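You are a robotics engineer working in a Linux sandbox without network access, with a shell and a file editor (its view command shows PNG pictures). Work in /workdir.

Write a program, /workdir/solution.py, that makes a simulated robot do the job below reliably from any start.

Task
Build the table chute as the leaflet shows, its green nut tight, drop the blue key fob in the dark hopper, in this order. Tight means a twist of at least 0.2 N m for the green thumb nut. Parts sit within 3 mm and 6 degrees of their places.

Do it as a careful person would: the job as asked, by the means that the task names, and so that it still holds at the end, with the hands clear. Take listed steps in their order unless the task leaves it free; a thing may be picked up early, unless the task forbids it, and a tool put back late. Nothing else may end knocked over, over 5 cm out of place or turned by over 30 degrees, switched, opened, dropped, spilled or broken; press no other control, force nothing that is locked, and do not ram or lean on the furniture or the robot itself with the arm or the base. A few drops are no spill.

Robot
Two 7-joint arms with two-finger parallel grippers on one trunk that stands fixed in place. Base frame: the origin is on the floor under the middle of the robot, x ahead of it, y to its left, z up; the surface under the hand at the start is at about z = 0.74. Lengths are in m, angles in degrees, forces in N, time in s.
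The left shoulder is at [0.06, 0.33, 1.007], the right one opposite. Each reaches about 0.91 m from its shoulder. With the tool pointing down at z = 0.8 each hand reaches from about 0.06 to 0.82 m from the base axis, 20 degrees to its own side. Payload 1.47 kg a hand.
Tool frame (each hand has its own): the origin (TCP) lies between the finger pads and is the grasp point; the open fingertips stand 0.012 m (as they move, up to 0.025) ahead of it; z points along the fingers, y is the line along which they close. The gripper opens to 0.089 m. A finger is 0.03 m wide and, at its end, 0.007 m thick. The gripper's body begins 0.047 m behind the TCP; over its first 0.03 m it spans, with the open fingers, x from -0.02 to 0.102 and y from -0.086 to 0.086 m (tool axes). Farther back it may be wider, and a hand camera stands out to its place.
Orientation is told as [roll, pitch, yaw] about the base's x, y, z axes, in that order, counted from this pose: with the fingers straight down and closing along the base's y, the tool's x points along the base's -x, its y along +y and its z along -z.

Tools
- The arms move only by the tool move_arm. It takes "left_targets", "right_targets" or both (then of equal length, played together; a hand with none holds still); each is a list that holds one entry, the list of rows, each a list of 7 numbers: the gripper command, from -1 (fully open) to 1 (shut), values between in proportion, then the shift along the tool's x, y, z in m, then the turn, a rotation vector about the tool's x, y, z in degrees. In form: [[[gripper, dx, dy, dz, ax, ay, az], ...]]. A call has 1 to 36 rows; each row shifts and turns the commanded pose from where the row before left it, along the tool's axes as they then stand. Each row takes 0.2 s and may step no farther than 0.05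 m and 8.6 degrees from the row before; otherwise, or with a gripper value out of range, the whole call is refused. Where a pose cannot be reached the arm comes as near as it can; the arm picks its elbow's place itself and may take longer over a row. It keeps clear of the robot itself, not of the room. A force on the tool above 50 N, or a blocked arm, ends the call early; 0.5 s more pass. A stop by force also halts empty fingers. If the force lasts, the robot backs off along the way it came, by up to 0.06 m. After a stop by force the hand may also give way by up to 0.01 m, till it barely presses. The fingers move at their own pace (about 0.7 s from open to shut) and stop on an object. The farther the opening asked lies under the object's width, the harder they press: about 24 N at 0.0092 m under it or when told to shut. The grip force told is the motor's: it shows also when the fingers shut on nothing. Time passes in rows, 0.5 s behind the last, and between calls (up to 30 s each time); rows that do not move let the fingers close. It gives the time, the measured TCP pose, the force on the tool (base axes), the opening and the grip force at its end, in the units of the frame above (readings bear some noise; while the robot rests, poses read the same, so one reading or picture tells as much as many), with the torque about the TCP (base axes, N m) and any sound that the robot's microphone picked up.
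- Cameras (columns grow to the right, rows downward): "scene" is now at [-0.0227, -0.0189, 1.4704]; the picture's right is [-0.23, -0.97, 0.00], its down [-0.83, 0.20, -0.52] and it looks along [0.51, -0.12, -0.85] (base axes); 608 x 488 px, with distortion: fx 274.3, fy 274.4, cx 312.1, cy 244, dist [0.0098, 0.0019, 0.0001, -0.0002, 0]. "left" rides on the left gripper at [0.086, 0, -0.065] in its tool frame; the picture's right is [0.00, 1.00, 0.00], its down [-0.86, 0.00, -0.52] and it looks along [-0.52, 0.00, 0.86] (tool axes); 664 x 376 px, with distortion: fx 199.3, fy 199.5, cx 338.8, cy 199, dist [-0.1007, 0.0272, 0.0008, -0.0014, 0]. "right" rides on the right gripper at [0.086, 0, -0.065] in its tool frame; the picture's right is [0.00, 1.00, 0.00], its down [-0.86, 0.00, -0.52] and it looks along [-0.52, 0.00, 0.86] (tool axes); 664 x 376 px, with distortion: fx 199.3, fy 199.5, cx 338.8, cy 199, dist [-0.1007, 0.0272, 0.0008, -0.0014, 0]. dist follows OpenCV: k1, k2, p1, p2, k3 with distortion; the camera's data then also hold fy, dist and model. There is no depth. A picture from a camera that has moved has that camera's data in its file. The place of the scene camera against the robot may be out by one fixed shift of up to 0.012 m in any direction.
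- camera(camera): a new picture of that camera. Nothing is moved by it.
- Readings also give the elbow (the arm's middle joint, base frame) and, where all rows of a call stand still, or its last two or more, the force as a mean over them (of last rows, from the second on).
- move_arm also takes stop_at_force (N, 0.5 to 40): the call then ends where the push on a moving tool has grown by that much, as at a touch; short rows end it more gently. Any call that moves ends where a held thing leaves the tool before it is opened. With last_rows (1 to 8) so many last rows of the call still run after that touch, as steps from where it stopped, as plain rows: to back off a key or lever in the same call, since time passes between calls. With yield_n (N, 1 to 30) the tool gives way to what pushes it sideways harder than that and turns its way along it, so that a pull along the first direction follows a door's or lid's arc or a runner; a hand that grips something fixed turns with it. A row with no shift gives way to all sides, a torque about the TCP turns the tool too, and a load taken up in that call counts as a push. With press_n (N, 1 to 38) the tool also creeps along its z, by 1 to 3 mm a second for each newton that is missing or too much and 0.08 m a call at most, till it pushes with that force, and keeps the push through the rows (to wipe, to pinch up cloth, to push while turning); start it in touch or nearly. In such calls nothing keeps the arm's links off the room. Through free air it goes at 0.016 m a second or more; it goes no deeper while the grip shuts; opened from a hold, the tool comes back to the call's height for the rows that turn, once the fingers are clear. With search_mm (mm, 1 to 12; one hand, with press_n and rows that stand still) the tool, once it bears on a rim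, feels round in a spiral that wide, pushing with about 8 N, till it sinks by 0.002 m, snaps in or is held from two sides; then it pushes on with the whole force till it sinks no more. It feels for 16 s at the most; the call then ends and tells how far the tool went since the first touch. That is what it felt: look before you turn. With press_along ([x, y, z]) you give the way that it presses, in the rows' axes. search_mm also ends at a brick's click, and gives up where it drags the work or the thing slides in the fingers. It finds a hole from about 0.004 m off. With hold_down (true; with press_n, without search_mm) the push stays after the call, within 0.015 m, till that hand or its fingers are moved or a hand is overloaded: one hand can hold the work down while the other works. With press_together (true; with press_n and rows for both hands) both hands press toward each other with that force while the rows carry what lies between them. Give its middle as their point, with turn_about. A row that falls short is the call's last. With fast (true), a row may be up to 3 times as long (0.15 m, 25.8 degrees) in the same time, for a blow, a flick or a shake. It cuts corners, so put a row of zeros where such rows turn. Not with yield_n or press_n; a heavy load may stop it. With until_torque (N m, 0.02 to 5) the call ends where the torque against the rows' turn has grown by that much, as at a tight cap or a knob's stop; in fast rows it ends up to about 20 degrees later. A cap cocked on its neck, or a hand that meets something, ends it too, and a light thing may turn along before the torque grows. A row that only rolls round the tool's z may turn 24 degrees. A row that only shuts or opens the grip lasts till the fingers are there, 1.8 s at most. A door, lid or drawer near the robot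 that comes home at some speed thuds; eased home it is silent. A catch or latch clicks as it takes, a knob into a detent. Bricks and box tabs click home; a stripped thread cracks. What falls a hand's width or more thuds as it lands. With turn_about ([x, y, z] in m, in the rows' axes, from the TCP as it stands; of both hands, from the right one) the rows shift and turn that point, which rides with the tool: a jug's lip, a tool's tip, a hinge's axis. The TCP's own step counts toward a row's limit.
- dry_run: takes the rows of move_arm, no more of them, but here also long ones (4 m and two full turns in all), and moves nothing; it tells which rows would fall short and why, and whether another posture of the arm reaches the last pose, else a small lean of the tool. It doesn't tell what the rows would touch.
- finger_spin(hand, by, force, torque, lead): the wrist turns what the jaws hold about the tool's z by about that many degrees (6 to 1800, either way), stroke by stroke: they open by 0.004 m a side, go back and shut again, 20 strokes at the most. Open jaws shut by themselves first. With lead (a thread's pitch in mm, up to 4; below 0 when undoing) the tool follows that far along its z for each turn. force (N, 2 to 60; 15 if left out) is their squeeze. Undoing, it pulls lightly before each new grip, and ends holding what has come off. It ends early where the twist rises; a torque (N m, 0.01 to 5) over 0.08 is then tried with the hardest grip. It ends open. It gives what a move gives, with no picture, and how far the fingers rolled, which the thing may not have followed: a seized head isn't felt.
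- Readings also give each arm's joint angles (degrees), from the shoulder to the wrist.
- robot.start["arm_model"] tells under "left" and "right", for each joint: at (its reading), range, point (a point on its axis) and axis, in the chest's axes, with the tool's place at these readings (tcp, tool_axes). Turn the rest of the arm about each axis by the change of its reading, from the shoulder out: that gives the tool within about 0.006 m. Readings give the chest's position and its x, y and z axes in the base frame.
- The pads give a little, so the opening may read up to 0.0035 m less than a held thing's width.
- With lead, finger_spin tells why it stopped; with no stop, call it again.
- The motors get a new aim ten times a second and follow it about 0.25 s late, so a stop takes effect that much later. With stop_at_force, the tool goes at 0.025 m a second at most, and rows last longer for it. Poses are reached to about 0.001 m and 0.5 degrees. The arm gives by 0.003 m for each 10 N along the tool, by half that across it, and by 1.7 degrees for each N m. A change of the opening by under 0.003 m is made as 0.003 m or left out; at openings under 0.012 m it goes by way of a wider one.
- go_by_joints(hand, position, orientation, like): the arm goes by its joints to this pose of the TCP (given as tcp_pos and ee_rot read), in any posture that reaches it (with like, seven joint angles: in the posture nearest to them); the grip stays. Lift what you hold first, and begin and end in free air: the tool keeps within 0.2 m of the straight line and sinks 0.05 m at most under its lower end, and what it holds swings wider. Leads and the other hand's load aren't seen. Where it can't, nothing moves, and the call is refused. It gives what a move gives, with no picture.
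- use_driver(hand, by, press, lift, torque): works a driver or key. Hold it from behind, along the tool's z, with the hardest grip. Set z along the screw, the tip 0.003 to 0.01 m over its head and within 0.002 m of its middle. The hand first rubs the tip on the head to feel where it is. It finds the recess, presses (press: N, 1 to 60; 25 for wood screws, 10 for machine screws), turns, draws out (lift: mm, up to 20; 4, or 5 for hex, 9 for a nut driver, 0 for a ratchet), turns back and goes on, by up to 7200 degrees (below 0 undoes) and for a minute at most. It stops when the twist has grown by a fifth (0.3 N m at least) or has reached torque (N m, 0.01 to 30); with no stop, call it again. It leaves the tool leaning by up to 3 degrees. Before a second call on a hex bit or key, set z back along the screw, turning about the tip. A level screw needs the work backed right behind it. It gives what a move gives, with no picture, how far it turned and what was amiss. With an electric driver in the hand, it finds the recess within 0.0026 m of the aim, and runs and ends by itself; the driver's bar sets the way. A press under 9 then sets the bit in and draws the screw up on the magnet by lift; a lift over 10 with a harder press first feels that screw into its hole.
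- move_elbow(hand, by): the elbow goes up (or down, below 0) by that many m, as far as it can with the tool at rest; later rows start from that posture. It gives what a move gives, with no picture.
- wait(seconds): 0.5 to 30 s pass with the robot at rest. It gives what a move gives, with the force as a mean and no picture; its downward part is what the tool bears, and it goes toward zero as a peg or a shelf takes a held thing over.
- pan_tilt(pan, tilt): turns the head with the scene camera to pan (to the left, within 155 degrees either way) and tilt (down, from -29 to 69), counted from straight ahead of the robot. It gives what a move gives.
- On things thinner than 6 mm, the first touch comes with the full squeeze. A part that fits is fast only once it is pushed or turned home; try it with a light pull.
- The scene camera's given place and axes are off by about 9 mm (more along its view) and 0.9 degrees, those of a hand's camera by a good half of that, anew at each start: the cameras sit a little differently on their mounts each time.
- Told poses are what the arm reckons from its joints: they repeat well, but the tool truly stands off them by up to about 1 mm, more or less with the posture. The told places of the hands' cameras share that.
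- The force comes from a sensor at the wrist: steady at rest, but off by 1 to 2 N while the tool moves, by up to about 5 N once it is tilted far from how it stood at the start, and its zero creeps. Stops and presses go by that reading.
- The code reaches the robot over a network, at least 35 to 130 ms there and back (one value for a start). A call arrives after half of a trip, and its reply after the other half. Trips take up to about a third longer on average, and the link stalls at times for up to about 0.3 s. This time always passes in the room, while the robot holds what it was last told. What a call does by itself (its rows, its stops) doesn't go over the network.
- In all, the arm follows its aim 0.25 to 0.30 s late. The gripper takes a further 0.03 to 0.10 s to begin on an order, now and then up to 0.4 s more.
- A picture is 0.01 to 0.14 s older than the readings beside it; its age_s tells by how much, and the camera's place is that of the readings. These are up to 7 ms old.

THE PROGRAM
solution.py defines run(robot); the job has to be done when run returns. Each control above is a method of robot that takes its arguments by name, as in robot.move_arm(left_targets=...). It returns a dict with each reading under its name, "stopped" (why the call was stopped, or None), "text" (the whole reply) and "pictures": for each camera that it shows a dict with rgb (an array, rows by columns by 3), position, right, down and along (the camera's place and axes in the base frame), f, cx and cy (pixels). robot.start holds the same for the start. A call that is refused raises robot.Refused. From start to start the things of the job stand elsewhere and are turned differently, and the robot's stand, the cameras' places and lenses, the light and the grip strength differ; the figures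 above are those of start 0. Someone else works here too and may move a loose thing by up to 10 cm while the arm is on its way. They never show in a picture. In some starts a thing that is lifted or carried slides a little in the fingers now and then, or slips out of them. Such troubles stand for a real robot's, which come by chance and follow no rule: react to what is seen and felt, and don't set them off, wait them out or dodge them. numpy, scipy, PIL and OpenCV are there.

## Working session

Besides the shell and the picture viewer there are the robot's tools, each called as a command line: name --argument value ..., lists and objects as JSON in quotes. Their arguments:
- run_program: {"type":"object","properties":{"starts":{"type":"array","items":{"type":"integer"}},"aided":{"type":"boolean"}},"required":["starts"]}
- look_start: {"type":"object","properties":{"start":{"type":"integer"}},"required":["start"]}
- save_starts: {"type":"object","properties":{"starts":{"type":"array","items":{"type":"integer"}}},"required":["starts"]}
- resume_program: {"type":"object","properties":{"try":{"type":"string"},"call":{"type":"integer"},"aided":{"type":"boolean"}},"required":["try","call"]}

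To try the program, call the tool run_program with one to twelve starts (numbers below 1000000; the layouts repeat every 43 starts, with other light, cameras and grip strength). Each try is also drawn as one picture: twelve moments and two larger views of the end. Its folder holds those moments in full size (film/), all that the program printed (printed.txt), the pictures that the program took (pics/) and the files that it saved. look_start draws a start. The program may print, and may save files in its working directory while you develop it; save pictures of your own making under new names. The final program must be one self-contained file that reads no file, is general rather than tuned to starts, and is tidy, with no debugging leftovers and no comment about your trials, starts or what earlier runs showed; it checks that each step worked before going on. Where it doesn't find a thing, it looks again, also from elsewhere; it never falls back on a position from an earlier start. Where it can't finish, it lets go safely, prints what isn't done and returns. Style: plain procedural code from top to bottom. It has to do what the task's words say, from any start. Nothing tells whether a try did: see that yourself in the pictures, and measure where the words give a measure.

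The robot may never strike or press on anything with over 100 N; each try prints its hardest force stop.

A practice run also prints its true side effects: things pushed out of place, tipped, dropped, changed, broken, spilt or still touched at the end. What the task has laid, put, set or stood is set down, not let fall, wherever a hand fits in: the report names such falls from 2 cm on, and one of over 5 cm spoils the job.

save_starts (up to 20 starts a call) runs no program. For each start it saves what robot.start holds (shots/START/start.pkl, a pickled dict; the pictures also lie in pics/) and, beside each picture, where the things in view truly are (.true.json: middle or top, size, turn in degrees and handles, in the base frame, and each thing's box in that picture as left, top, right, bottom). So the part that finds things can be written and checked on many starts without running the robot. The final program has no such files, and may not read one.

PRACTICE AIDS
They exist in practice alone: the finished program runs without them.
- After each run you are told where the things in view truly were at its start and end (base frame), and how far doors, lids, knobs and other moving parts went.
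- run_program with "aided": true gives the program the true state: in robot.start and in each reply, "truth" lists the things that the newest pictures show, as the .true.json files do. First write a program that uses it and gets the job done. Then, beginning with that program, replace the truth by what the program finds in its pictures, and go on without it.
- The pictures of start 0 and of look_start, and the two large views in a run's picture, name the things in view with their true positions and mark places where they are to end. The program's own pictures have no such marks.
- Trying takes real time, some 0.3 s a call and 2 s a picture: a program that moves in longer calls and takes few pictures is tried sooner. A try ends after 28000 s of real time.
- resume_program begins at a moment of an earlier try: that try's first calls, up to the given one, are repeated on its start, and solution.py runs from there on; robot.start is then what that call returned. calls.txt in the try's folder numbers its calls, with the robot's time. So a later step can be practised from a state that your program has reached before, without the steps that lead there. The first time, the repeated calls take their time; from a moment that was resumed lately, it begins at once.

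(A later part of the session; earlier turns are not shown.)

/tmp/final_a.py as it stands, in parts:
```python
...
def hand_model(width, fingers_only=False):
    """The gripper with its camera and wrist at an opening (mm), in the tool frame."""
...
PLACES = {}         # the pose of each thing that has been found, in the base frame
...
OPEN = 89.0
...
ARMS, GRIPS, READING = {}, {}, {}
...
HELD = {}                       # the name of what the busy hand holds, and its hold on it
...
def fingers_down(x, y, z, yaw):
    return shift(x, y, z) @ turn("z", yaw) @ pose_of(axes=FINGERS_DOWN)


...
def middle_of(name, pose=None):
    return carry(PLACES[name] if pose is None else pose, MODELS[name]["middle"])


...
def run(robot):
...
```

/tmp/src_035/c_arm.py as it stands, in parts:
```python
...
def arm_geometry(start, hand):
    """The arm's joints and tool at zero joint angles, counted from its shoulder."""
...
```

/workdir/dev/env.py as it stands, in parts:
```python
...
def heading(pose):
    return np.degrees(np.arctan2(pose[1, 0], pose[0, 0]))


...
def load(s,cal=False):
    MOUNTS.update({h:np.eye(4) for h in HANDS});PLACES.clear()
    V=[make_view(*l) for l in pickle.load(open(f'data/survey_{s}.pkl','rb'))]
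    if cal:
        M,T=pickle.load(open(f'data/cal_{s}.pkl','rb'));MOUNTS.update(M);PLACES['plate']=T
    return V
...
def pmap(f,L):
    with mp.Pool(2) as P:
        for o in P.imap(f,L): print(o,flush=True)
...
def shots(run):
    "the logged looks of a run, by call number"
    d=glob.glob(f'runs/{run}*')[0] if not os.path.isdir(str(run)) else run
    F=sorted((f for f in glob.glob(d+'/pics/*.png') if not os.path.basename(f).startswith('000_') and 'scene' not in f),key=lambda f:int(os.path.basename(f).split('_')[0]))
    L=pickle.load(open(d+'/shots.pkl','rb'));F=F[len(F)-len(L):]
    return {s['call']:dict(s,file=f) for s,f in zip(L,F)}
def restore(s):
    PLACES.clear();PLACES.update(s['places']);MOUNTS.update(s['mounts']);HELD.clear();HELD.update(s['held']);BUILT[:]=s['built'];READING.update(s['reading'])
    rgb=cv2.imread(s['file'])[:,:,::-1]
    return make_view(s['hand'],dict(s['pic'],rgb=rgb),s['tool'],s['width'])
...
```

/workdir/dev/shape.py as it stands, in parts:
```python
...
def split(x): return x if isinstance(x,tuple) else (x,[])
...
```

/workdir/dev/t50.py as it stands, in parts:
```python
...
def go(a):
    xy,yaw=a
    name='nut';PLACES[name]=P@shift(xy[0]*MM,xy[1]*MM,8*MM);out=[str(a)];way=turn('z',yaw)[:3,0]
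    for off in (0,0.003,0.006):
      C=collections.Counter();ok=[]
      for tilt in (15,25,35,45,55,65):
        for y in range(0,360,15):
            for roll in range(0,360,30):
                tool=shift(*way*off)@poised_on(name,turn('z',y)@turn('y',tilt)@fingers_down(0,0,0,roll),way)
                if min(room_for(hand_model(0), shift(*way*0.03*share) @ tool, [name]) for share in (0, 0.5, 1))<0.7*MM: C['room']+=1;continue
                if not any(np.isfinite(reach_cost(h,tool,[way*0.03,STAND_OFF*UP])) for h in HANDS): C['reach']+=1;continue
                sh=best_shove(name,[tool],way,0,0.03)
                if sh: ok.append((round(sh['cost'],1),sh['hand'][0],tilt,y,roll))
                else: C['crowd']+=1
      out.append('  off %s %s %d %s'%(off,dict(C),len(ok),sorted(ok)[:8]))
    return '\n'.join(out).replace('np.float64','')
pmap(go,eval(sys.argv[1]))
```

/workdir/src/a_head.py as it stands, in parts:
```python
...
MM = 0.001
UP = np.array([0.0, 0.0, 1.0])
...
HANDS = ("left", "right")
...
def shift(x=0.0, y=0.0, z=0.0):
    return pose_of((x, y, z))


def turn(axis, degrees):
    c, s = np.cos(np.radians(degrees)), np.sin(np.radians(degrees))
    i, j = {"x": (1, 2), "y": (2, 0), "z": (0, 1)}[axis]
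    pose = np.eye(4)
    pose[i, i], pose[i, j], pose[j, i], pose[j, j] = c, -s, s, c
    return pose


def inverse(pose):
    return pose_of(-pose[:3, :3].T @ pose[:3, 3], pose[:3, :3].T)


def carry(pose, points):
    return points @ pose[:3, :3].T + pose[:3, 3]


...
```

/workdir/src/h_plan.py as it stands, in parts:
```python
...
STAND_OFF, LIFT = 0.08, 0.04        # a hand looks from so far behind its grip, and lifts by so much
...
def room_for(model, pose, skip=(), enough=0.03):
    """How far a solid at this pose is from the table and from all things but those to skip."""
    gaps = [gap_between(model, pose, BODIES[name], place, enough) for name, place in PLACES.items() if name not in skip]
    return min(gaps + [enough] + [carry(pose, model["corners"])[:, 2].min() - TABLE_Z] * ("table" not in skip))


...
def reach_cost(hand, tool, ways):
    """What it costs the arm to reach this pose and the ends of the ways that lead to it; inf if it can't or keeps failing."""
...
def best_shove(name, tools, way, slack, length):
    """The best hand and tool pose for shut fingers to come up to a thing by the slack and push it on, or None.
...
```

```bash
cd /workdir && cat src/j_work.py
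```

```text
# ---------------------------------------------------------------- keeping track of things

def plays_of(name):
    """How a part may sit besides just as it was put: the guard leaning in its slot, the sign beside its slot."""
    return [np.eye(4)] + {"guard": [turn("x", -4)], "sign": [shift(y=0.0085), shift(y=-0.0085)]}.get(name, [])


def find_again(name, views, near=None):
    """Looks for a thing where it last was, in its rack and then on the table."""
    guesses = [PLACES[name] @ play for play in plays_of(name)] if name in PLACES else []
    for board, racked in RACKED.items():
        if name in racked and (board in PLACES and follow(board, views) or find_board(board, views)):
            guesses.append(PLACES[board] @ shift(racked[name] * MM, 0, BOARD_TOP * MM))
    return find(name, views, near, guesses)


def search_near(robot, name, spot):
    """Looks from four sides of a spot for a thing, and for the loose things round it that are off their places."""
    views = look_round(robot, nearest_hand(spot), spot, 0.96, 0.07)
    moved = {other: PLACES.pop(other) for other in loose_near(name, [spot]) if other != "dish" and not follow(other, views)}
    found = find_again(name, views, spot)
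    for other, place in moved.items():
        if not find(other, views, middle_of(other, place)):
            PLACES[other] = place
    return found


def search_for(robot, name):
    """Looks for a thing where it last was, then over the whole table, lower each time, and close to what shows there."""
    if name in PLACES and search_near(robot, name, middle_of(name)):
        return True
    for plan in SURVEYS:
        views = survey(robot, *plan)
        spots = [middle_of(name)] if find_again(name, views) else likely_spots(name, views, STANCES[name][1], None)[:2]
        if any(search_near(robot, name, spot) for spot in spots):
            return True
    return False


def suppose_nut_hidden():
    """Takes a nut that shows nowhere to lie under the guard, if that is propped up on nothing known."""
    if "nut" not in PLACES and "guard" in PLACES:
        middle = middle_of("guard")
        if middle[2] - middle_of("guard", rested("guard", PLACES["guard"]))[2] > 0.004:
            PLACES["nut"] = set_at("nut", STANCES["nut"][0], ground_under(middle))


def fit_in_hand(pose, views, stiffness, reaches):
    """Fits the held thing to views from its hand's camera; gives (support, pose), the pose in the tool's frame."""
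    name, fingers = HELD["name"], hand_model(views[0]["width"], True)
    riding = [dict(view, told=inverse(view["tool"]) @ view["told"]) for view in views]
    pose = fit(MODELS[name], pose, riding, stiffness, [(fingers, np.eye(4))], reaches, True)
    share = colour_shares(name, views[0]["tool"] @ pose, views[:1], [(fingers, views[0]["tool"])], True)[0]
    return support(MODELS[name], pose, riding, [(fingers, np.eye(4))], True) - 0.5 * (1 - share), pose


def has_slid(views):
    """Whether the held thing clearly sits otherwise than thought. Its hold is refined if not, and renewed if two views agree."""
    model, gripped, down = MODELS[HELD["name"]], inverse(HELD["hold"]), -views[0]["tool"][2, :3]
    pinch = shift(z=(fingertip(views[0]["width"]) - 10) * MM)
    steady, firm = fit_in_hand(gripped, views, stiffness_of((6, 1, 0.1), (0.03, 0.2, 0.03)), (4, 3, 2, 2))
    sliding = stiffness_of((0.6, 0.3, 1.5), (0.03, 2, 0.03), lever=pinch[:3, 3] - carry(gripped, model["middle"]))
    results = []
    for drop, angle in np.mgrid[0:0.037:0.004, -8:9:4].reshape(2, -1).T:
        start = shift(*drop * down) @ pinch @ turn("y", angle) @ inverse(pinch) @ gripped
        backing, pose = fit_in_hand(start, views, sliding, (6, 4, 3, 2))
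        distance, angle = apart(inverse(gripped) @ pinch, inverse(pose) @ pinch)
        results.append((backing - np.clip(10 * (distance - 0.005), 0, 0.1) - 0.015 * max(angle - 5, 0), pose))
    backing, slid = max(results, key=lambda entry: entry[0])
    moved = np.linalg.norm(carry(slid, model["corners"]) - carry(firm, model["corners"]), axis=1).max()
    clear = moved > 0.0025 and backing > max(steady + (0.13 if len(views) == 1 else 0.08), 0.3)
    if len(views) > 1 or not clear:
        HELD["hold"] = inverse(slid if clear else between(gripped, firm, 0.4))
    return clear


def plate_offset(view):
    """The shift by which this view sees the plate off its place; it makes up for the arm's and the camera's errors."""
    model, place = MODELS["plate"], PLACES["plate"]
    blockers = blockers_for("plate") + [(MODELS[HELD["name"]], held_pose(view["tool"]))]
    pose = fit(model, place, [view], stiffness_of((1, 1, 0.01), (0.005, 0.005, 0.005)), blockers)
    return pose @ inverse(place)


def sits_home(name, views):
    """Whether the views show a part in its place."""
    backing, pose = max((settle(name, PLACES[name] @ play, views, (4, 3, 2)) for play in plays_of(name)),
                        key=lambda entry: entry[0])
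    return (backing > 0.33 and min(colour_shares(name, pose, views, blockers_for(name))) > 0.3
            and np.less(apart(pose, PLACES[name]), (0.004, 8)).all())


def comes_down(robot):
    """Whether the dropped fob has run down the chute, and into the dish if that stands at its foot."""
    del PLACES["fob"]
    foot, reach = PLACES["plate"][:3, 3], np.inf
    views = look_round(robot, nearest_hand(foot), foot, 0.96, 0.07)
    if "dish" in PLACES and follow("dish", views, 0.3) and np.linalg.norm((middle_of("dish") - foot)[:2]) < 0.05:
        foot, reach = middle_of("dish"), DISH_WALL
    if any(np.linalg.norm(spot - foot[:2]) < reach for spot in coloured_spots(views, "blue", 0.03, 0.02, foot)[:1]):
        return True
    return search_for(robot, "fob") and np.linalg.norm((middle_of("fob") - foot)[:2]) < reach


# ---------------------------------------------------------------- taking

FALLEN = []                         # the things that have slipped out of the fingers


def still_held(robot, move):
    """Whether the fingers, shut anew, stand on the thing. If they don't, it has fallen somewhere under the hand."""
    hand = move["hand"]
    set_grip(robot, hand, 0)
    if abs(width_of(hand) - move["width"]) < min(4, 0.6 * move["width"]):
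        return True
    if HELD:
        FALLEN.append(move["name"])
        PLACES[move["name"]] = set_at(move["name"], STANCES[move["name"]][0], ground_under(tool_of(hand)[:3, 3]))
        HELD.clear()
    return False


def let_go(robot, hand, opening, way):
    glide(robot, hand, tool_of(hand))
    set_grip(robot, hand, opening)
    glide(robot, hand, shift(*way) @ AIMS[hand], stop_at_force=8)


def take(robot, move):
    """Comes to a thing with two looks, grips it and lifts it. Tells "held", "lost" or "again" for a new plan."""
    name, hand, (opening, way) = move["name"], move["hand"], move["coming"]
    planned = PLACES[name]
    tool = planned @ move["hold"]
    if use(robot, hand):
        set_grip(robot, hand, opening)
    if BUSY["hand"] != hand or not travel(robot, hand, shift(*way) @ tool):
        FAILED.append((hand, tool))
        return "again"
    for share, least in ((0.5, SEEN), (0, 0.3)):
        if not follow(name, [look(robot, hand)], least):
            FAILED.append((hand, tool))
            return "lost"
        if np.linalg.norm(middle_of(name) - middle_of(name, planned)) > 0.005 or apart(planned, PLACES[name])[1] > 7:
            return "again"
        tool = PLACES[name] @ move["hold"]
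        reached = glide(robot, hand, shift(*way * (share + 0.4)) @ tool, shift(*way * share) @ tool, stop_at_force=5)
        if not reached:
            break
    if not (reached and still_held(robot, move)):
        FAILED.append((hand, tool))
        let_go(robot, hand, opening, way)
        return "lost"
    HELD.update(name=name, hold=move["hold"])
    del PLACES[name]
    glide(robot, hand, raised(tool, LIFT), stop_at_force=15)
    return "held" if still_held(robot, move) else "lost"


# ---------------------------------------------------------------- putting

def height_over(hand, goal):
    return middle_of(HELD["name"], held_pose(tool_of(hand)))[2] - middle_of(HELD["name"], goal)[2]


def touch_down(robot, hand, goal, depth):
    """Lowers the held thing, slowly from just above the mouth of its seat on, till it touches."""
    tool = goal @ HELD["hold"]
    if glide(robot, hand, raised(tool, depth + 0.006), stop_at_force=4):
        glide(robot, hand, raised(tool, -0.006), pace=0.003, stop_at_force=4)


def tap_round(robot, hand, goal, reach):
    """Sets the held part down on spots ever farther round its aim till it sinks. A loose pillar would go along with a rub."""
    rim = height_over(hand, goal)
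    for k in range(1, 25):
        tool = shift(*0.13 * reach * MM * k ** 0.5 * turn("z", 137.5 * k)[:3, 0]) @ goal @ HELD["hold"]
        glide(robot, hand, raised(tool_of(hand), 0.003), raised(tool, rim + 0.003))
        glide(robot, hand, raised(tool, -0.006), pace=0.003, stop_at_force=5)
        if height_over(hand, goal) < rim - 0.004:
            break


def feel_home(robot, hand, goal, depth, reach):
    """Lowers the held part and feels round for its seat if it stands on the rim; tells whether it is in."""
    touch_down(robot, hand, goal, depth)
    if height_over(hand, goal) > depth + 0.009:
        return False
    for _ in range(4):
        if height_over(hand, goal) > 0.003 and force_of(hand)[2] < 4:
            press_down(robot, hand, 7)
    if HELD["name"] in PILLAR_UNDER and height_over(hand, goal) > depth - 0.005:
        tap_round(robot, hand, goal, reach)
    elif height_over(hand, goal) > 0.003:
        press_down(robot, hand, 12, search_mm=reach)
    if height_over(hand, goal) < depth - 0.005:
        press_down(robot, hand, 14)
    return -0.008 < height_over(hand, goal) < (0.008 if HELD["name"] == "hopper" else depth - 0.005)


def thread_holds(robot, hand):
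    """Whether the held nut resists a light pull."""
    start = tool_of(hand)
    holds = not glide(robot, hand, raised(start, 0.005), pace=0.002, stop_at_force=3)
    glide(robot, hand, start, pace=0.002, stop_at_force=4)
    return holds


def start_thread(robot, hand, goal, depth, reach):
    """Sets the nut on the stud's tip and feels round if need be; tells whether the thread has taken it.

    A nut that has fallen may be upside down. Then it slips all the way down the stud, and that is noted in the hold.
    """
    touch_down(robot, hand, goal, depth)
    height, holds = height_over(hand, goal), thread_holds(robot, hand)
    if not holds and height > THREAD / 2:
        press_down(robot, hand, 8, search_mm=reach)
        height, holds = height_over(hand, goal), thread_holds(robot, hand)
    if not holds and height < THREAD / 2 and "nut" in FALLEN:
        HELD["hold"] = turned_over("nut") @ HELD["hold"]
    return holds


def twist_on(hand, axis):
    """The torque (N m) about an upright axis that works against screwing down."""
    return READING[hand + "_moment"][2] + np.cross(tool_of(hand)[:3, 3] - axis, force_of(hand))[2]


def screw_poses(axis, start, first, last):
    return [screwed(axis, degrees) @ start for degrees in np.linspace(first, last, int(abs(last - first) / 7.9) + 2)[1:]]


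def creep_round(robot, hand, axis, stroke, zero):
    """Turns the snug nut on in small steps; gives the highest twist that has lasted for three of them, and the highest of all."""
    start, twists = AIMS[hand], [0, 0]
    for degrees in range(3, min(stroke, 45) + 1, 3):
        glide(robot, hand, screwed(axis, degrees) @ start)
        twists.append(twist_on(hand, axis) - zero)
        if np.mean(twists[-3:]) > 1.4 * TIGHT or twists[-1] > 2.2 * TIGHT:
            break
    return np.convolve(twists, np.ones(3) / 3).max(), max(twists)


def tighten(robot, move):
    """Screws the nut down stroke by stroke, and once it is snug in small steps; tells whether it is home and tight.

    The twist has to last well over its mark or, where the fingers slip before that, pass the mark in three strokes.
    """
    hand, start, stud = move["hand"], AIMS[move["hand"]], middle_of("nut", move["goal"])
    axis = stud + np.clip(middle_of("nut", held_pose(start)) - stud, -MM, MM)
    lowest = carry(start, hand_model(NUT_OPENING, True)["corners"])[:, 2].min()
    home = raised(start, move["goal"][2, 3] + OVER_ARM - lowest)
    stroke, turned, snug, passes = max(stroke_from(hand, home), 30), 0, False, 0
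    for _ in range(12 * 360 // stroke):
        zero = twist_on(hand, axis)
        set_grip(robot, hand, 0)
        if snug:
            lasting, peak = creep_round(robot, hand, axis, stroke, zero)
            snug, passes = peak > 0.7 * TIGHT, passes + (peak > 1.05 * TIGHT)
            if lasting > 1.4 * TIGHT or passes == 3:
                return turned > 4 * 360
        else:
            snug = not glide(robot, hand, *screw_poses(axis, start, 0, stroke), until_torque=0.7 * TIGHT)
        degrees = apart(start, tool_of(hand))[1]
        turned += degrees
        set_grip(robot, hand, NUT_OPENING)
        start = raised(home, max(THREAD - PITCH * turned / 360, 0))
        glide(robot, hand, *screw_poses(axis, start, degrees, 0))
        if apart(start, tool_of(hand))[0] > 1.3 * MM:
            AIMS[hand] = tool_of(hand)
            glide(robot, hand, start)
    return passes > 0


def lower(robot, move, view, reach):
    """Brings the held thing down to its goal from where it hovers; tells whether it is there."""
    name, hand = move["name"], move["hand"]
    if not move["home"]:
        touch_down(robot, hand, move["goal"], 0.004)
        return height_over(hand, move["goal"]) < 0.012
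    goal, depth = plate_offset(view) @ move["goal"], seat_of(name)[1]
    if name == "fob":
        glide(robot, hand, raised(goal, depth) @ HELD["hold"], goal @ HELD["hold"], stop_at_force=4)
        return height_over(hand, goal) < depth / 2
    return (start_thread if name == "nut" else feel_home)(robot, hand, goal, depth, reach)


def carry_to_goal(robot, move):
    """Brings the held thing to its goal, or else to a rest on the table; gives the move that ended there, or None."""
    hand, misses, slid = move["hand"], 0, False
    for _ in range(9):
        arrived = travel(robot, hand, hover_over(move) @ HELD["hold"])
        if not still_held(robot, move):
            return None
        view = look(robot, hand)
        slid = has_slid([view]) and not slid
        if slid:
            glide(robot, hand, *[pose for pose, _ in ladder(hand, tool_of(hand), joints_of(hand))[1:2]])
            has_slid([view, look(robot, hand)])
        else:
            if arrived and lower(robot, move, view, 4 + 3 * misses):
                return move
            if arrived:
                glide(robot, hand, raised(tool_of(hand), move["rise"] - height_over(hand, move["goal"])), stop_at_force=15)
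            misses += 1
            FAILED.append((hand, move["goal"] @ HELD["hold"]))
        move = misses < 5 and goal_for_held(move, misses < 3)
        if not move:
            break
    return None


def set_down(robot, hand):
    """Lowers whatever the hand still holds onto what lies under it, and lets go."""
    if HELD:
        glide(robot, hand, raised(tool_of(hand), TABLE_Z - tool_of(hand)[2, 3]), stop_at_force=4)
        PLACES[HELD["name"]] = held_pose(tool_of(hand))
        HELD.clear()
        let_go(robot, hand, openings(width_of(hand))[1], STAND_OFF * UP)


def put(robot, move):
    """Seats the held thing or sets it down, lets go and looks at it. Tells "home", "again", "lost" or "stuck"."""
    name, hand = move["name"], move["hand"]
    ended = carry_to_goal(robot, move)
    if ended is None:
        set_down(robot, hand)
        return "lost"
    tight = name != "nut" or not ended["home"] or tighten(robot, ended)
    PLACES[name] = ended["goal"]
    HELD.clear()
    let_go(robot, hand, *ended["going"])
    if not ended["home"]:
        return "again" if lies_level(name, PLACES[name]) and clearances(name, PLACES[name]).min() < 0.003 else "lost"
    if not tight:
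        return "stuck"
    if name == "fob":
        return "home" if comes_down(robot) else "again"
    views = [look(robot, hand)]
    if sits_home(name, views) or sits_home(name, views + look_round(robot, hand, middle_of(name), 0.96, 0.07)):
        return "home"
    return "stuck" if name == "nut" else "lost"


def shove(robot, move):
    """Pushes or drags a thing with shut fingers. Tells "lost" for a part, which has to be looked at anew, or "again"."""
    name, hand, tool, way = move["name"], move["hand"], move["tool"], move["way"]
    if use(robot, hand):
        set_grip(robot, hand, 0)
    if BUSY["hand"] != hand or not travel(robot, hand, shift(*move["way out"]) @ tool):
        FAILED.append((hand, tool))
        return "again"
    SHOVED.append(name)
    if glide(robot, hand, raised(tool, 0.005), tool, stop_at_force=4):
        if not move["slack"]:
            press_down(robot, hand, 5)
        glide(robot, hand, shift(*way * (move["slack"] + move["length"])) @ AIMS[hand], stop_at_force=10)
        PLACES[name] = shift(*way * max((tool_of(hand) - tool)[:3, 3] @ way - move["slack"], 0)) @ PLACES[name]
    glide(robot, hand, raised(tool, 0.005), shift(*move["way out"]) @ tool, stop_at_force=8)
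    if name == "dish":
        follow(name, [look(robot, hand)])
    return "again" if name == "dish" else "lost"


# ---------------------------------------------------------------- the job

def build(robot, name):
    """Brings one part home; tells whether that worked."""
    lost = None if name in PLACES else name
    FAILED.clear()
    for _ in range(14):
        if lost and not search_for(robot, lost):
            suppose_nut_hidden()
        move, lost = name in PLACES and next_move(name), None
        if not move:
            return False
        state = shove(robot, move) if "way" in move else take(robot, move)
        if state == "held":
            state = put(robot, move)
        if state in ("home", "stuck"):
            return state == "home"
        if state == "lost":
            lost = move["name"]
    return False


def take_stock(robot):
    """Finds all things, from afar first and then with close views of the plate, and again while a part is missing."""
    views = [make_view(hand, robot.start["pictures"][hand], tool_of(hand), width_of(hand)) for hand in HANDS]
    find_plate(views)
    use(robot, "left")
    views += survey(robot, *SURVEYS[0])
    find_plate(views)
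    calibrate(views, ["plate"], (6, 6, 5, 4, 3, 2), False)
    calibrate(views, ["plate"], (5, 4, 3, 2))
    find_leaflet(views)
    find_the_rest(views)
    for hand in sorted(HANDS, key=lambda hand: hand != BUSY["hand"]):
        views += look_round(robot, hand, carry(PLACES["plate"], np.array([-0.02, 0.08, 0])), 0.89, 0.03)
    calibrate(views, ["plate"], (3, 2, 2))
    find_the_rest(views)
    for plan in SURVEYS[1:]:
        if any(name not in PLACES for name in ORDER):
            views += survey(robot, *plan)
            find_the_rest(views)
    suppose_nut_hidden()


def run(robot):
    note(robot.start)
    for hand in HANDS:
        ARMS[hand], AIMS[hand] = arm_geometry(robot.start, hand), tool_of(hand)
        GRIPS[hand], MOUNTS[hand] = OPEN, np.eye(4)
    try:
        take_stock(robot)
        for name in ORDER:
            if not build(robot, name):
                break
            BUILT.append(name)
    except Exception as error:
        print("Stopped by an error:", repr(error))
        set_down(robot, BUSY["hand"])
    if len(BUILT) < len(ORDER):
        print("Not done:", ", ".join(ORDER[len(BUILT):]))
    park(robot, BUSY["hand"])
```

```bash
cd /workdir && sed -n 1,182p src/d_models.py; nproc
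```

```text
# ---------------------------------------------------------------- the kit and the hand (sizes in mm)

SOCKET_Y = {"short pillar": 95.0, "medium pillar": 162.0, "tall pillar": 229.0}
PILLAR_HEIGHT = {"short pillar": 66.0, "medium pillar": 102.0, "tall pillar": 145.0}
PILLAR_UNDER = {"low section": "short pillar", "medium section": "medium pillar", "high section": "tall pillar"}
PLATE_TOP, BOARD_TOP = 8.0, 6.0
MAST_X, MAST_Y, MAST_TOP, TENON_TOP, STUD_TOP = 81.7, 227.8, 222.0, 234.3, 244.4
SIGN_SLOT, GUARD_SLOT = (-47.8, 162.0), (0.0, -88.1)
HOPPER_HOLE, HOPPER_ARM, HOPPER_RIM = 81.7, 14.0, 44.0
NUT_HEIGHT = 13.0
RACKED = {"print board": {"fob": -74.8, "sign": 67.8}, "pillar board": {"tall pillar": -60.0, "medium pillar": 0.0}}


def pocket(x, y, inner, outer, z0, z1):
    return walls(x, y, [(z, *inner, *outer) for z in (z0, z1)])


def bar(x, y, z0, z1):
    """A 20 mm profile and the lips of its four grooves."""
    lips = [[(x + 9.9 * a - side * b, y + 9.9 * b + side * a, z) for z in (z0, z1)] + [(a, b, 0)]
            for a, b in ((1, 0), (0, 1), (-1, 0), (0, -1)) for side in (2.3, -2.3)]
    return [box(x - 9.9, x + 9.9, y - 9.9, y + 9.9, z0, z1)], lips


def plate_model():
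    pieces, lips = bar(MAST_X, MAST_Y, PLATE_TOP, MAST_TOP)
    pieces += [upright(cut_corners(-79.8, 79.8, -98, 263.7, 3), 0, PLATE_TOP), box(79.8, 103.6, 200.7, 255.5, 0, PLATE_TOP),
               upright(cut_corners(MAST_X - 6.8, MAST_X + 6.8, MAST_Y - 6.8, MAST_Y + 6.8, 0.1), MAST_TOP, TENON_TOP),
               upright(circle(2.8, 8, MAST_X, MAST_Y), TENON_TOP, STUD_TOP)]
    for y in SOCKET_Y.values():
        pieces += pocket(0, y, (10.6, 10.6), (13.4, 13.4), PLATE_TOP, 25)
    pieces += pocket(*SIGN_SLOT, (3, 30.7), (5.6, 33.3), PLATE_TOP, 17.5)
    pieces += pocket(*GUARD_SLOT, (20.6, 3.8), (23.2, 7), PLATE_TOP, 25)
    return solid(pieces, 4.0, lips)


def section_model(back, wall_top, floor):
    """A slide section; x runs downhill."""
    profile = [(back, 0), (32.4, 0)] + wall_top
    pieces = [sideways(profile, 25, 27.8), sideways(profile, -27.8, -25),
              sideways([(-32.4, 0), (32.4, 0), (32.4, 8), (-32.4, floor)], -25, 25)]
    if back < -32.4:
        pieces.append(box(back, -32.4, -25, 25, 0, wall_top[-1][1]))
    return solid(pieces, 2.5)


def hopper_model():
    near, far = HOPPER_HOLE - 7.5, HOPPER_HOLE + 7.5
    throat = (14.3, 24, 24, 27.7, 27.7)
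    pieces = walls(0, 0, [(0, *throat[1:]), throat]) + walls(0, 0, [throat, (HOPPER_RIM, 37.8, 37.8, 41.4, 41.4)])
    pieces += [box(-16, 16, 27.7, near, 0, HOPPER_ARM), box(-16, 16, far, 97.6, 0, HOPPER_ARM),
               box(-16, -7.5, near, far, 0, HOPPER_ARM), box(7.5, 16, near, far, 0, HOPPER_ARM)]
    return solid(pieces, 2.5)


def guard_model():
    """The guard stands on its tab, and its head leans toward +y."""
    levels = [(0, 20.1, 0), (35.3, 20.1, 0), (54.2, 29, 0), (84.4, 29, 13.7), (90.4, 23, 16.4)]
    rings = [[(side * half, y + skin, z) for side in (1, -1) for skin in (-2.8, 2.8)] for z, half, y in levels]
    return solid([np.array(sum(rings[a:b], []), float) for a, b in ((0, 2), (1, 3), (2, 5))])


def dish_body():
    inner, outer = circle(68, 16), circle(76, 16)
    return solid([upright(outer, 0, 3)] + [upright([inner[k - 1], inner[k], outer[k - 1], outer[k]], 3, 49.5)
                                           for k in range(16)], 6.0)


def kit_models():
    lip = upright(circle(67.7, 48), 49, 49)
    stations = (32.4, 16.2, 0, -16.2, -32.4)
    bow = [(10.4 + 22 * np.cos(a), 60.8 + 22 * np.sin(a)) for a in np.linspace(0, np.pi / 2, 6)]
    pillar_board = [upright(cut_corners(-90, 90, -29.7, 29.7, 3), 0, BOARD_TOP)]
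    for x in (-60, 0, 60):
        pillar_board += pocket(x, 0, (11.6, 11.6), (14.2, 14.2), BOARD_TOP, 22.2)
    print_board = [upright(cut_corners(-109.7, 109.7, -36, 36, 3), 0, BOARD_TOP)]
    print_board += pocket(-74.8, 0, (23.7, 4.1), (26.3, 6.6), BOARD_TOP, 11.5)
    print_board += pocket(-5, 0, (21.3, 6), (24.2, 8.7), BOARD_TOP, 21.7)
    print_board += pocket(67.8, 0, (31.1, 4), (33.6, 6.2), BOARD_TOP, 14)
    models = {
        "plate": plate_model(), "hopper": hopper_model(), "guard": guard_model(),
        "low section": section_model(-32.4, list(zip(stations, (36.4, 47.9, 57.1, 64, 68.2))), 40.3),
        "medium section": section_model(-32.4, list(zip(stations, (36.6, 49.9, 61, 69.6, 75.2))), 47.3),
        "high section": section_model(-35.6, bow + [(-35.6, 82.8)], 50.5),
        "nut": solid([upright(circle(13.6, 24), 0, NUT_HEIGHT)], 1.2),
        "sign": solid([box(-30, 30, -2.4, 2.4, 0, 34)]),
        "fob": solid([sideways(cut_corners(-22.3, 22.3, 0, 18.6, 2.5), -2.8, 2.8)], 1.2),
        "pillar board": solid(pillar_board, 3.0), "print board": solid(print_board, 3.0),
        "dish": solid([upright(circle(71.5, 48), 48.4, 49)], 4.8, [(lip[k], lip[k + 1], UP) for k in range(48)]),
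        "leaflet": solid([sideways([(-96, 0), (96, 0), (49, 276)], -210, 210)], 6.0)}
    for name, height in PILLAR_HEIGHT.items():
        pieces, lips = bar(0, 0, 0, height)
        models[name] = solid(pieces, 2.5, lips)
    for board, pieces in (("pillar board", pillar_board), ("print board", print_board)):
        models["full " + board] = solid(pieces + [models[name]["corners"] / MM + (x, 0, BOARD_TOP)
                                                  for name, x in RACKED[board].items()], 3.0)
    return models


def knuckle(width, lead=0):
    """Where a finger's main joint, or a point so many degrees on along its arc, stands at an opening (y, z in mm)."""
    angle = np.arcsin((width / 2 - 9) / 55) + np.radians(lead)
    return 35 + 55 * np.sin(angle), 55 * np.cos(angle) - 90.9


def fingertip(width):
    """How far the fingertips stand ahead of the TCP (mm)."""
    return knuckle(width)[1] + 61


def slab(outline, half):
    return np.array([(x, y, z) for x in (-half, half) for y, z in outline], float)


def hand_model(width, fingers_only=False):
    """The gripper with its camera and wrist at an opening (mm), in the tool frame."""
    key = (round(width), fingers_only)
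    if key not in HAND_MODELS:
        (y, z), (outer_y, outer_z), pad = knuckle(key[0]), knuckle(key[0], 28), key[0] / 2
        finger = [box(-15.5, 15.5, pad, pad + 7, z + 18, z + 61), box(-8, 8, pad + 3, pad + 13.5, z + 14, z + 52),
                  slab([(pad + 3, z + 21), (pad + 13.5, z + 21), (y + 7, z + 2), (outer_y + 2, outer_z + 1), (42, -97)], 9),
                  slab([(y - 10, z + 19), (y - 22, z + 17), (14, -72), (27, -80), (y + 2, z)], 15.5)]
        body = np.vstack([upright(cut_corners(-20, 28, -49, 49, 8), -47, -55),
                          upright(cut_corners(-28, 31, -53, 53, 12), -75, -90),
                          upright(cut_corners(-39, 39, -48, 48, 22), -135, -150)])
        rest = [body, box(-55, -25, -16, 16, -118, -80), box(-10, 10, -55, 55, -177, -135), upright(circle(44, 8), -150, -290),
                sideways([(30, -123), (36, -131), (100, -85), (94, -77)], -7, 7),
                sideways([(96, -61), (76, -73), (90, -98), (109, -86)], -16, 16)]
        HAND_MODELS[key] = solid(finger + [piece * (1, -1, 1) for piece in finger] + ([] if fingers_only else rest), 7.0)
    return HAND_MODELS[key]


def open_pads():
    """The outlines of the open fingers' pads that a hand's own camera sees against the room."""
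    outline = [(-15.6, -30), (15.6, -30), (15.6, 9.1), (13.6, 11.1), (-13.6, 11.1), (-15.6, 9.1)]
    model = solid([sideways(outline, 45.1, 51.7), sideways(outline, -51.7, -45.1)], 0.8)
    x, _, z = model["points"].T / MM
    keep = z > np.where(x < 0, -17, 3)
    return {**model, **{key: model[key][keep] for key in ("points", "along", "left", "right")}, "sharp": z[keep] > np.inf}


def resting_on(name, down):
    """The pose in which a thing touches level ground with this direction of its own pointing down."""
    pose = pose_of(axes=Rotation.align_vectors([-UP], [down])[0].as_matrix())
    return raised(pose, -carry(pose, MODELS[name]["corners"])[:, 2].min())


def turned_over(name):
    """The half turn about a thing's middle that swaps its top and its foot."""
    middle = MODELS[name]["middle"]
    return shift(*middle) @ turn("y", 180) @ shift(*-middle)


def stances_of(name):
    """The ways in which a thing can rest on level ground, its usual one first."""
    foot, sides = (0, 0, -1), [(1, 0, 0), (-1, 0, 0), (0, 1, 0), (0, -1, 0)]
    downs = {"guard": [(0, 0.984, -0.178), (0, -1, 0)], "sign": [foot, (0, 1, 0)], "fob": [foot, (0, 1, 0)],
             "hopper": [foot, (0, 0, 1), (0.95, 0, -0.3), (-0.95, 0, -0.3)],
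             "nut": [foot, (1, 0, 0), (0, 0, 1)], **{pillar: [foot, (1, 0, 0)] for pillar in PILLAR_HEIGHT},
             **{section: [foot] + sides for section in PILLAR_UNDER}}.get(name, [])
    head_over_an_edge = shift(z=2.8 * MM) @ turn("x", -90)
    return ([resting_on(name, down) for down in downs] or [np.eye(4)]) + [head_over_an_edge] * (name == "guard")


def leanings_of(name):
    """Tilts that come near to each way in which a thing can lean; a thing's symmetry spares some."""
    if name in PILLAR_HEIGHT or name == "nut":
        return [resting_on(name, (np.cos(angle), 0, -np.sin(angle))) for angle in np.radians(range(8, 81, 9))]
    heights, angles = np.linspace(-0.99, 0.99, 90), np.arange(90) * np.pi * (3 - 5 ** 0.5)
    downs = np.c_[np.sqrt(1 - heights ** 2)[:, None] * np.c_[np.cos(angles), np.sin(angles)], heights]
    return [resting_on(name, down) for down in downs if name not in ("sign", "fob") or down[1] > 0 > down[2]]


HAND_MODELS = {}
MODELS, OPEN_PADS = kit_models(), open_pads()
BODIES = {**MODELS, "dish": dish_body()}
STANCES = {name: stances_of(name) for name in MODELS}
PLACES = {}         # the pose of each thing that has been found, in the base frame
BUILT = []          # the parts that are home
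MOUNTS = {}         # for each hand camera: its true pose in the frame that the robot tells for it


2
```

```bash
cd /workdir && cat dev/t49.py; cat src/c_arm.py | sed -n 1,93p; cat > dev/t51.py <<'E'
from env import *
import sys,collections
def scene(run):
    S=shots(run);n=int(run.split('start')[1]);st=pickle.load(open('shots/%d/start.pkl'%(n%43),'rb'))
    for h in HANDS: ARMS[h]=arm_geometry(st,h);GRIPS[h]=OPEN
    s=[s for s in S.values() if len(s['built'])==7][0];restore(s);HELD.clear();return PLACES['plate']
if __name__=='__main__':
  for d in sorted(glob.glob('runs/037*')+glob.glob('runs/035*')):
    P=scene(d[5:]);L=lambda n:(carry(inverse(P),middle_of(n))[:2]*1000).round() if n in PLACES else None
    print(d[5:],P[:3,3],round(heading(P),1),*[(n,L(n)) for n in ('dish','leaflet','print board','pillar board','guard')])
E
python3 dev/t51.py | sed 's/array//g'
```

```text
from env import *
import sys
S=shots('035_start1034');st=pickle.load(open('shots/%d/start.pkl'%(1034%43),'rb'))
for h in HANDS: ARMS[h]=arm_geometry(st,h);GRIPS[h]=OPEN
v=restore(S[342]);P=PLACES['plate']
def go(xy):
    name='nut';PLACES[name]=P@shift(xy[0]*MM,xy[1]*MM,8*MM);out=str(xy);t=time.time()
    if room_for(MODELS[name],raised(PLACES[name],0.002),[name,'table'])<0: return out+' blocked'
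    for k in range(4):
        c=taking_cost(name,PLACES[name]);out+=' take %.1f'%c
        if c<25: break
        sh=shove_free(name)
        if not sh: out+=' NONE';break
        out+=' %s %s c%.1f tilt %.0f head %.0f by %s'%('push' if sh['slack'] else 'drag',sh['hand'][0],sh['cost'],tilt_of(sh['tool']),np.degrees(np.arctan2(sh['tool'][1,2],sh['tool'][0,2])),(sh['way']*sh['length']*1000).round())
        PLACES[name]=shift(*sh['way']*sh['length'])@PLACES[name]
    return out+' cpu %.0f'%(time.time()-t)
pmap(go,eval(sys.argv[1]))
# ---------------------------------------------------------------- the arms' geometry

def spins(axis, angles):
    """Rotation matrices about y or z for an array of angles (rad)."""
    c, s = np.cos(angles), np.sin(angles)
    out = np.zeros(np.shape(angles) + (3, 3))
    i, j, k = (2, 0, 1) if axis == "y" else (0, 1, 2)
    out[..., i, i], out[..., i, j], out[..., j, i], out[..., j, j], out[..., k, k] = c, -s, s, c, 1.0
    return out


def arm_geometry(start, hand):
    """The arm's joints and tool at zero joint angles, counted from its shoulder."""
    told = start["arm_model"][hand]
    moved, points, axes = np.eye(4), [], []
    for angle, point, axis in zip(told["at"], np.array(told["point"]), unit(np.array(told["axis"]))):
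        points.append(carry(moved, point))
        axes.append(moved[:3, :3] @ axis)
        moved = moved @ shift(*point) @ from_step(np.r_[0, 0, 0, -np.radians(angle) * axis]) @ shift(*-point)
    in_plane = np.array([1.0, 0.0, 1.0])
    return {"shoulder": points[0] + start["chest position"], "signs": np.sign(np.sum(axes, axis=1)),
            "elbow": (points[3] - points[0]) * in_plane, "forearm": (points[5] - points[3]) * in_plane,
            "reach": (carry(moved, np.array(told["tcp"])) - points[5]) * in_plane,
            "tool": np.round(moved[:3, :3] @ np.array(told["tool_axes"]).T), "range": np.array(told["range"])}


def arm_poses(arm, joints):
    """Tool poses, elbows and wrists for rows of joint angles."""
    a = np.radians(np.atleast_2d(joints)) * arm["signs"]
    upper = spins("z", a[:, 0]) @ spins("y", a[:, 1]) @ spins("z", a[:, 2])
    fore = upper @ spins("y", a[:, 3])
    palm = fore @ spins("z", a[:, 4]) @ spins("y", a[:, 5])
    elbows = arm["shoulder"] + upper @ arm["elbow"]
    wrists = elbows + fore @ arm["forearm"]
    tools = np.tile(np.eye(4), (len(a), 1, 1))
    tools[:, :3, :3] = palm @ spins("z", a[:, 6]) @ arm["tool"]
    tools[:, :3, 3] = wrists + palm @ arm["reach"]
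    return tools, elbows, wrists


def all_postures(arm, tool):
    """Joint angles that reach the tool pose, solved in closed form for each angle of the last joint."""
    last = np.radians(np.arange(-170.0, 171.0, 2.0))
    palm = tool[:3, :3] @ arm["tool"].T @ spins("z", -last)
    wrist = tool[:3, 3] - palm @ arm["reach"] - arm["shoulder"]
    upper, fore = arm["elbow"], arm["forearm"]
    bend = (np.sum(wrist ** 2, axis=1) - upper @ upper - fore @ fore) / (2 * np.linalg.norm(upper) * np.linalg.norm(fore))
    fourth = np.arccos(np.clip(bend, -1, 1)) + np.arctan2(upper[0], upper[2]) - np.arctan2(fore[0], fore[2])
    in_fore = spins("y", -fourth) @ upper + fore
    in_palm = np.einsum("nji,nj->ni", palm, wrist)
    sine = -in_palm[:, 1] / in_fore[:, 0]
    ok = (np.abs(bend) < 0.985) & (np.abs(sine) < 1)
    last, palm, fourth, in_fore, in_palm, sine = last[ok], palm[ok], fourth[ok], in_fore[ok], in_palm[ok], sine[ok]
    found = []
    for fifth in (np.arcsin(sine), np.pi - np.arcsin(sine)):
        sixth = np.arctan2(in_fore[:, 0] * np.cos(fifth), in_fore[:, 2]) - np.arctan2(in_palm[:, 0], in_palm[:, 2])
        top = palm @ spins("y", -sixth) @ spins("z", -fifth) @ spins("y", -fourth)
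        for way in (1, -1):
            found.append(np.c_[np.arctan2(way * top[:, 1, 2], way * top[:, 0, 2]),
                               way * np.arccos(np.clip(top[:, 2, 2], -1, 1)),
                               np.arctan2(way * top[:, 2, 1], -way * top[:, 2, 0]), fourth, fifth, sixth, last])
    joints = (np.degrees(np.vstack(found)) * arm["signs"] + 180) % 360 - 180
    return joints[((joints > arm["range"][:, 0] + 5) & (joints < arm["range"][:, 1] - 5)).all(axis=1)]


def posture_costs(arm, joints):
    """Low for an arm with its elbow up, away from the trunk, the other shoulder, its stops and from full stretch."""
    tools, elbows, wrists = arm_poses(arm, joints)
    camera_and_back = carry(tools[0], np.array([(0.06, 0, -0.1), (0, 0, -0.26)]))
    to_shoulder = np.linalg.norm(camera_and_back - arm["shoulder"] * (1, -1, 1), axis=1)
    slack = np.minimum(joints - arm["range"][:, 0], arm["range"][:, 1] - joints)
    cost = np.sum(np.maximum(30 - slack, 0) ** 2, axis=1) / 250
    cost += (joints[:, 2] / 60) ** 2 + (joints[:, 4] / 50) ** 2 + (joints[:, 0] / 150) ** 2
    cost += (np.maximum(50 - joints[:, 3], 0) / 12) ** 2 + (np.maximum(10 - joints[:, 5], 0) / 15) ** 2
    cost += (np.maximum(1.12 - elbows[:, 2], 0) / 0.03) ** 2 + (np.maximum(0.9 - wrists[:, 2], 0) / 0.03) ** 2
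    cost += (np.maximum(0.22 - np.linalg.norm(elbows[:, :2], axis=1), 0) / 0.02) ** 2
    to_chest = np.linalg.norm(wrists - np.clip(wrists, (0.02, -0.33, 0), (0.02, 0.33, 1.0)), axis=1)
    cost += (np.maximum(0.17 - to_chest, 0) / 0.012) ** 2
    return cost + np.sum((np.maximum((0.27, 0.225) - to_shoulder, 0) / (0.015, 0.025)) ** 2)


def best_posture(arm, tool, near=None):
    """The easiest joint angles for a tool pose and their cost, or (None, inf)."""
    joints = all_postures(arm, tool)
    if not len(joints):
        return None, np.inf
    cost = posture_costs(arm, joints)
    if near is not None:
        cost = cost + np.sum(((joints - near) / 60) ** 2, axis=1)
    best = np.argmin(cost)
    return (joints[best], cost[best]) if cost[best] < 12 else (None, np.inf)


035_start1030 [ 0.491 -0.167  0.74 ] 0.1 ('dish', ([-1., -0.])) ('leaflet', ([295.,  15.])) ('print board', ([-157.,  -49.])) ('pillar board', ([194., 386.])) ('guard', ([ -83., -285.]))
035_start1031 [ 0.54  -0.165  0.74 ] -0.0 ('dish', ([ 0., -0.])) ('leaflet', ([ 298., -118.])) ('print board', ([-170., -184.])) ('pillar board', ([159., 423.])) ('guard', ([-151.,   20.]))
035_start1032 [ 0.44  -0.267  0.74 ] 0.0 ('dish', ([-0.,  0.])) ('leaflet', ([308., -82.])) ('print board', ([-155., -136.])) ('pillar board', ([126., 482.])) ('guard', ([-151.,   41.]))
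035_start1033 [ 0.491 -0.066  0.74 ] 0.0 ('dish', ([-0., -0.])) ('leaflet', ([329.,  -7.])) ('print board', ([-173.,  -91.])) ('pillar board', ([173., 441.])) ('guard', ([-108.,  151.]))
035_start1034 [ 0.491 -0.215  0.74 ] -0.0 ('dish', ([-0., -0.])) ('leaflet', ([295., -64.])) ('print board', ([-167.,  -82.])) ('pillar board', ([ 53., 460.])) ('guard', ([ -82., -199.]))
035_start1035 [ 0.491 -0.066  0.74 ] -0.1 ('dish', ([ 0., -0.])) ('leaflet', ([303.,  35.])) ('print board', ([-149.,  -63.])) ('pillar board', ([183., 451.])) ('guard', ([ -35., -148.]))
035_start1036 [ 0.44  -0.165  0.74 ] -0.2 ('dish', ([ 0., -0.])) ('leaflet', ([300.,  41.])) ('print board', ([-135.,  -80.])) ('pillar board', ([109., 437.])) ('guard', ([-118., -331.]))
035_start1037 [ 0.54  -0.165  0.74 ] -0.1 ('dish', ([-134.,  171.])) ('leaflet', ([ 275., -109.])) ('print board', ([-162., -121.])) ('pillar board', ([149., 353.])) ('guard', ([ -62., -379.]))
035_start1038 [ 0.491 -0.266  0.74 ] 0.1 ('dish', ([-0., -0.])) ('leaflet', ([265., -12.])) ('print board', ([-171., -135.])) ('pillar board', ([213., 349.])) ('guard', ([-153.,  141.]))
035_start1039 [ 0.441 -0.465  0.74 ] -0.2 ('dish', ([-158.,   83.])) ('leaflet', ([290., -87.])) ('print board', ([-124., -131.])) ('pillar board', ([ 71., 504.])) ('guard', ([ -50., -347.]))
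037_start1040 [ 0.49  -0.116  0.74 ] -0.1 ('dish', ([0., 0.])) ('leaflet', ([309.,  -4.])) ('print board', ([-163., -183.])) ('pillar board', ([101., 478.])) ('guard', ([  82., -125.]))
037_start1041 [ 0.64  -0.216  0.74 ] 0.2 ('dish', ([-137.,  172.])) ('leaflet', ([ 296., -141.])) ('print board', ([-152., -163.])) ('pillar board', ([126., 496.])) ('guard', ([ -85., -166.]))
037_start1042 [ 0.441 -0.116  0.74 ] 0.1 ('dish', ([-1.,  0.])) ('leaflet', ([323., -57.])) ('print board', ([-145., -124.])) ('pillar board', ([ 67., 427.])) ('guard', ([ -93., -145.]))
037_start1043 [ 0.49  -0.066  0.74 ] -0.1 ('dish', ([-137.,  199.])) ('leaflet', ([304., -87.])) ('print board', ([-150., -161.])) ('pillar board', ([172., 421.])) ('guard', ([ -99., -185.]))
037_start1044 [ 0.64  -0.166  0.74 ] -0.0 ('dish', ([-0., -1.])) ('leaflet', ([273.,  21.])) ('print board', ([-148., -117.])) ('pillar board', ([128., 390.])) ('guard', ([  62., -347.]))
037_start1045 [ 0.491 -0.167  0.74 ] 0.2 ('dish', ([-131.,  145.])) ('leaflet', ([ 253., -134.])) ('print board', ([-143., -204.])) ('pillar board', ([123., 506.])) ('guard', ([ -38., -273.]))
037_start1046 [ 0.641 -0.065  0.74 ] 0.0 ('dish', ([2., 2.])) ('leaflet', ([314., -67.])) ('print board', ([-162., -115.])) ('pillar board', ([ 59., 492.])) ('guard', ([ 131., -209.]))
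037_start1047 [ 0.54  -0.266  0.74 ] 0.0 ('dish', ([-148.,  140.])) ('leaflet', ([296.,  62.])) ('print board', ([-156., -113.])) ('pillar board', ([ 74., 414.])) ('guard', ([ -83., -307.]))
037_start1048 [ 0.441 -0.165  0.74 ] 0.2 ('dish', ([-144.,  137.])) ('leaflet', ([222.,   7.])) ('print board', ([-137.,  -97.])) ('pillar board', ([101., 478.])) ('guard', ([ 148., -302.]))
037_start1049 [ 0.59  -0.166  0.74 ] 0.0 ('dish', ([-150.,  142.])) ('leaflet', ([324.,  -8.])) ('print board', ([-169., -193.])) ('pillar board', ([ 86., 455.])) ('guard', ([ 61., -24.]))
```

```bash
cd /workdir && cat > dev/t52.py <<'E'
from t51 import *
def go(a):
    run,xy=a;P=scene(run)
    name='nut';PLACES[name]=P@shift(xy[0]*MM,xy[1]*MM,8*MM);out=[str(a)]
    for mode,f,slack,wy,L in (('drag',poised_on,0,180,0.03),('push',poised_behind,0.005,0,0.02),('push',poised_behind,0.005,0,0.04)):
      way=turn('z',wy)[:3,0];C=collections.Counter();ok=[];geo=[]
      for tilt in (35,45,50,55,60,65,70):
        for y in range(0,360,10):
            if abs(np.cos(np.radians(y)))<0.6: continue
            for roll in range(0,360,30):
                t0=turn('z',y)@turn('y',tilt)@fingers_down(0,0,0,roll)
                if t0[0,2]<0: continue
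                tool=f(name,t0,way)
                r=min(room_for(hand_model(0), shift(*way*(L+slack)*share) @ tool, [name],0.006) for share in (0, 1))
                geo.append((round(r*1000,1),tilt,y,roll))
                if r<0.7*MM: C['room']+=1;continue
                if not any(np.isfinite(reach_cost(h,tool,[way*L,STAND_OFF*UP])) for h in HANDS): C['reach']+=1;continue
                sh=best_shove(name,[tool],way,slack,L)
                if sh: ok.append((round(sh['cost'],1),sh['hand'][0],tilt,y,roll))
                else: C['crowd']+=1
      out.append('  %s %s %s %d %s\n      geo %s'%(mode,L,dict(C),len(ok),sorted(ok)[:5],sorted(geo)[::-1][:6]))
    return '\n'.join(out).replace('np.float64','')
pmap(go,eval(sys.argv[1]))
E
time python3 dev/t52.py "[('037_start1044',(6,131)),('037_start1040',(6,131)),('037_start1046',(0,195)),('037_start1042',(0,195))]"
```

```text
('037_start1044', (6, 131))
  drag 0.03 {'room': 919, 'crowd': 5} 0 []
      geo [((2.4), 70, 170, 0), ((2.2), 70, 160, 330), ((2.2), 70, 160, 0), ((1.7), 70, 170, 30), ((1.0), 70, 180, 0), ((0.3), 70, 180, 30)]
  push 0.02 {'room': 920, 'crowd': 3} 1 [((15.2), 'l', 70, 180, 330)]
      geo [((2.5), 65, 180, 330), ((2.3), 70, 180, 330), ((1.5), 70, 180, 0), ((1.0), 70, 190, 330), ((0.3), 65, 190, 330), ((-0.1), 70, 170, 0)]
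  push 0.04 {'room': 924} 0 []
      geo [((-5.4), 70, 180, 300), ((-5.7), 70, 180, 330), ((-5.9), 70, 190, 330), ((-6.4), 70, 190, 120), ((-7.3), 70, 170, 300), ((-7.5), 70, 190, 300)]
('037_start1040', (6, 131))
  drag 0.03 {'room': 919, 'crowd': 5} 0 []
      geo [((2.4), 70, 170, 0), ((2.2), 70, 160, 330), ((2.2), 70, 160, 0), ((1.7), 70, 170, 30), ((1.0), 70, 180, 0), ((0.3), 70, 180, 30)]
  push 0.02 {'room': 920, 'crowd': 3} 1 [((15.0), 'l', 70, 180, 330)]
      geo [((2.5), 65, 180, 330), ((2.3), 70, 180, 330), ((1.5), 70, 180, 0), ((1.0), 70, 190, 330), ((0.3), 65, 190, 330), ((-0.1), 70, 170, 0)]
  push 0.04 {'room': 924} 0 []
      geo [((-5.4), 70, 180, 300), ((-5.7), 70, 180, 330), ((-5.9), 70, 190, 330), ((-6.5), 70, 190, 120), ((-7.3), 70, 170, 300), ((-7.5), 70, 190, 300)]
('037_start1046', (0, 195))
  drag 0.03 {'room': 843, 'crowd': 59} 22 [((5.9), 'r', 55, 160, 90), ((6.1), 'r', 55, 160, 270), ((6.7), 'r', 55, 180, 180), ((6.9), 'r', 50, 180, 180), ((7.0), 'r', 60, 160, 90)]
      geo [((5.3), 70, 190, 30), ((5.3), 70, 180, 30), ((5.2), 65, 180, 30), ((4.9), 65, 170, 330), ((4.7), 70, 180, 330), ((4.7), 70, 170, 330)]
  push 0.02 {'room': 898, 'crowd': 8} 18 [((4.6), 'r', 50, 180, 150), ((4.7), 'r', 50, 170, 180), ((4.7), 'r', 50, 180, 180), ((5.3), 'r', 45, 180, 150), ((5.5), 'r', 50, 190, 150)]
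      geo [((2.3), 50, 170, 150), ((2.0), 55, 170, 300), ((2.0), 55, 170, 120), ((1.7), 65, 170, 330), ((1.5), 50, 190, 180), ((1.5), 50, 180, 180)]
  push 0.04 {'room': 924} 0 []
      geo [((-2.6), 70, 180, 330), ((-3.3), 65, 170, 240), ((-3.3), 65, 170, 60), ((-3.4), 60, 160, 270), ((-3.4), 60, 160, 90), ((-3.8), 65, 180, 330)]
('037_start1042', (0, 195))
  drag 0.03 {'room': 843, 'crowd': 64, 'reach': 3} 14 [((6.1), 'r', 55, 160, 90), ((6.1), 'r', 55, 160, 270), ((7.3), 'r', 60, 160, 90), ((7.3), 'r', 60, 160, 270), ((7.6), 'l', 55, 180, 180)]
      geo [((5.3), 70, 190, 30), ((5.3), 70, 180, 30), ((5.2), 65, 180, 30), ((4.9), 65, 170, 330), ((4.7), 70, 180, 330), ((4.7), 70, 170, 330)]
  push 0.02 {'room': 897, 'crowd': 16} 11 [((5.1), 'r', 50, 170, 180), ((5.4), 'r', 50, 180, 150), ((5.6), 'r', 50, 180, 180), ((6.4), 'l', 50, 190, 150), ((6.7), 'l', 50, 190, 180)]
      geo [((2.3), 50, 170, 150), ((2.0), 55, 170, 300), ((2.0), 55, 170, 120), ((1.7), 65, 170, 330), ((1.5), 70, 170, 30), ((1.5), 50, 190, 180)]
  push 0.04 {'room': 924} 0 []
      geo [((-2.6), 70, 180, 330), ((-3.3), 65, 170, 240), ((-3.3), 65, 170, 60), ((-3.4), 60, 160, 270), ((-3.4), 60, 160, 90), ((-3.8), 65, 180, 330)]
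real	0m39.839s
user	1m16.300s
sys	0m0.123s
```

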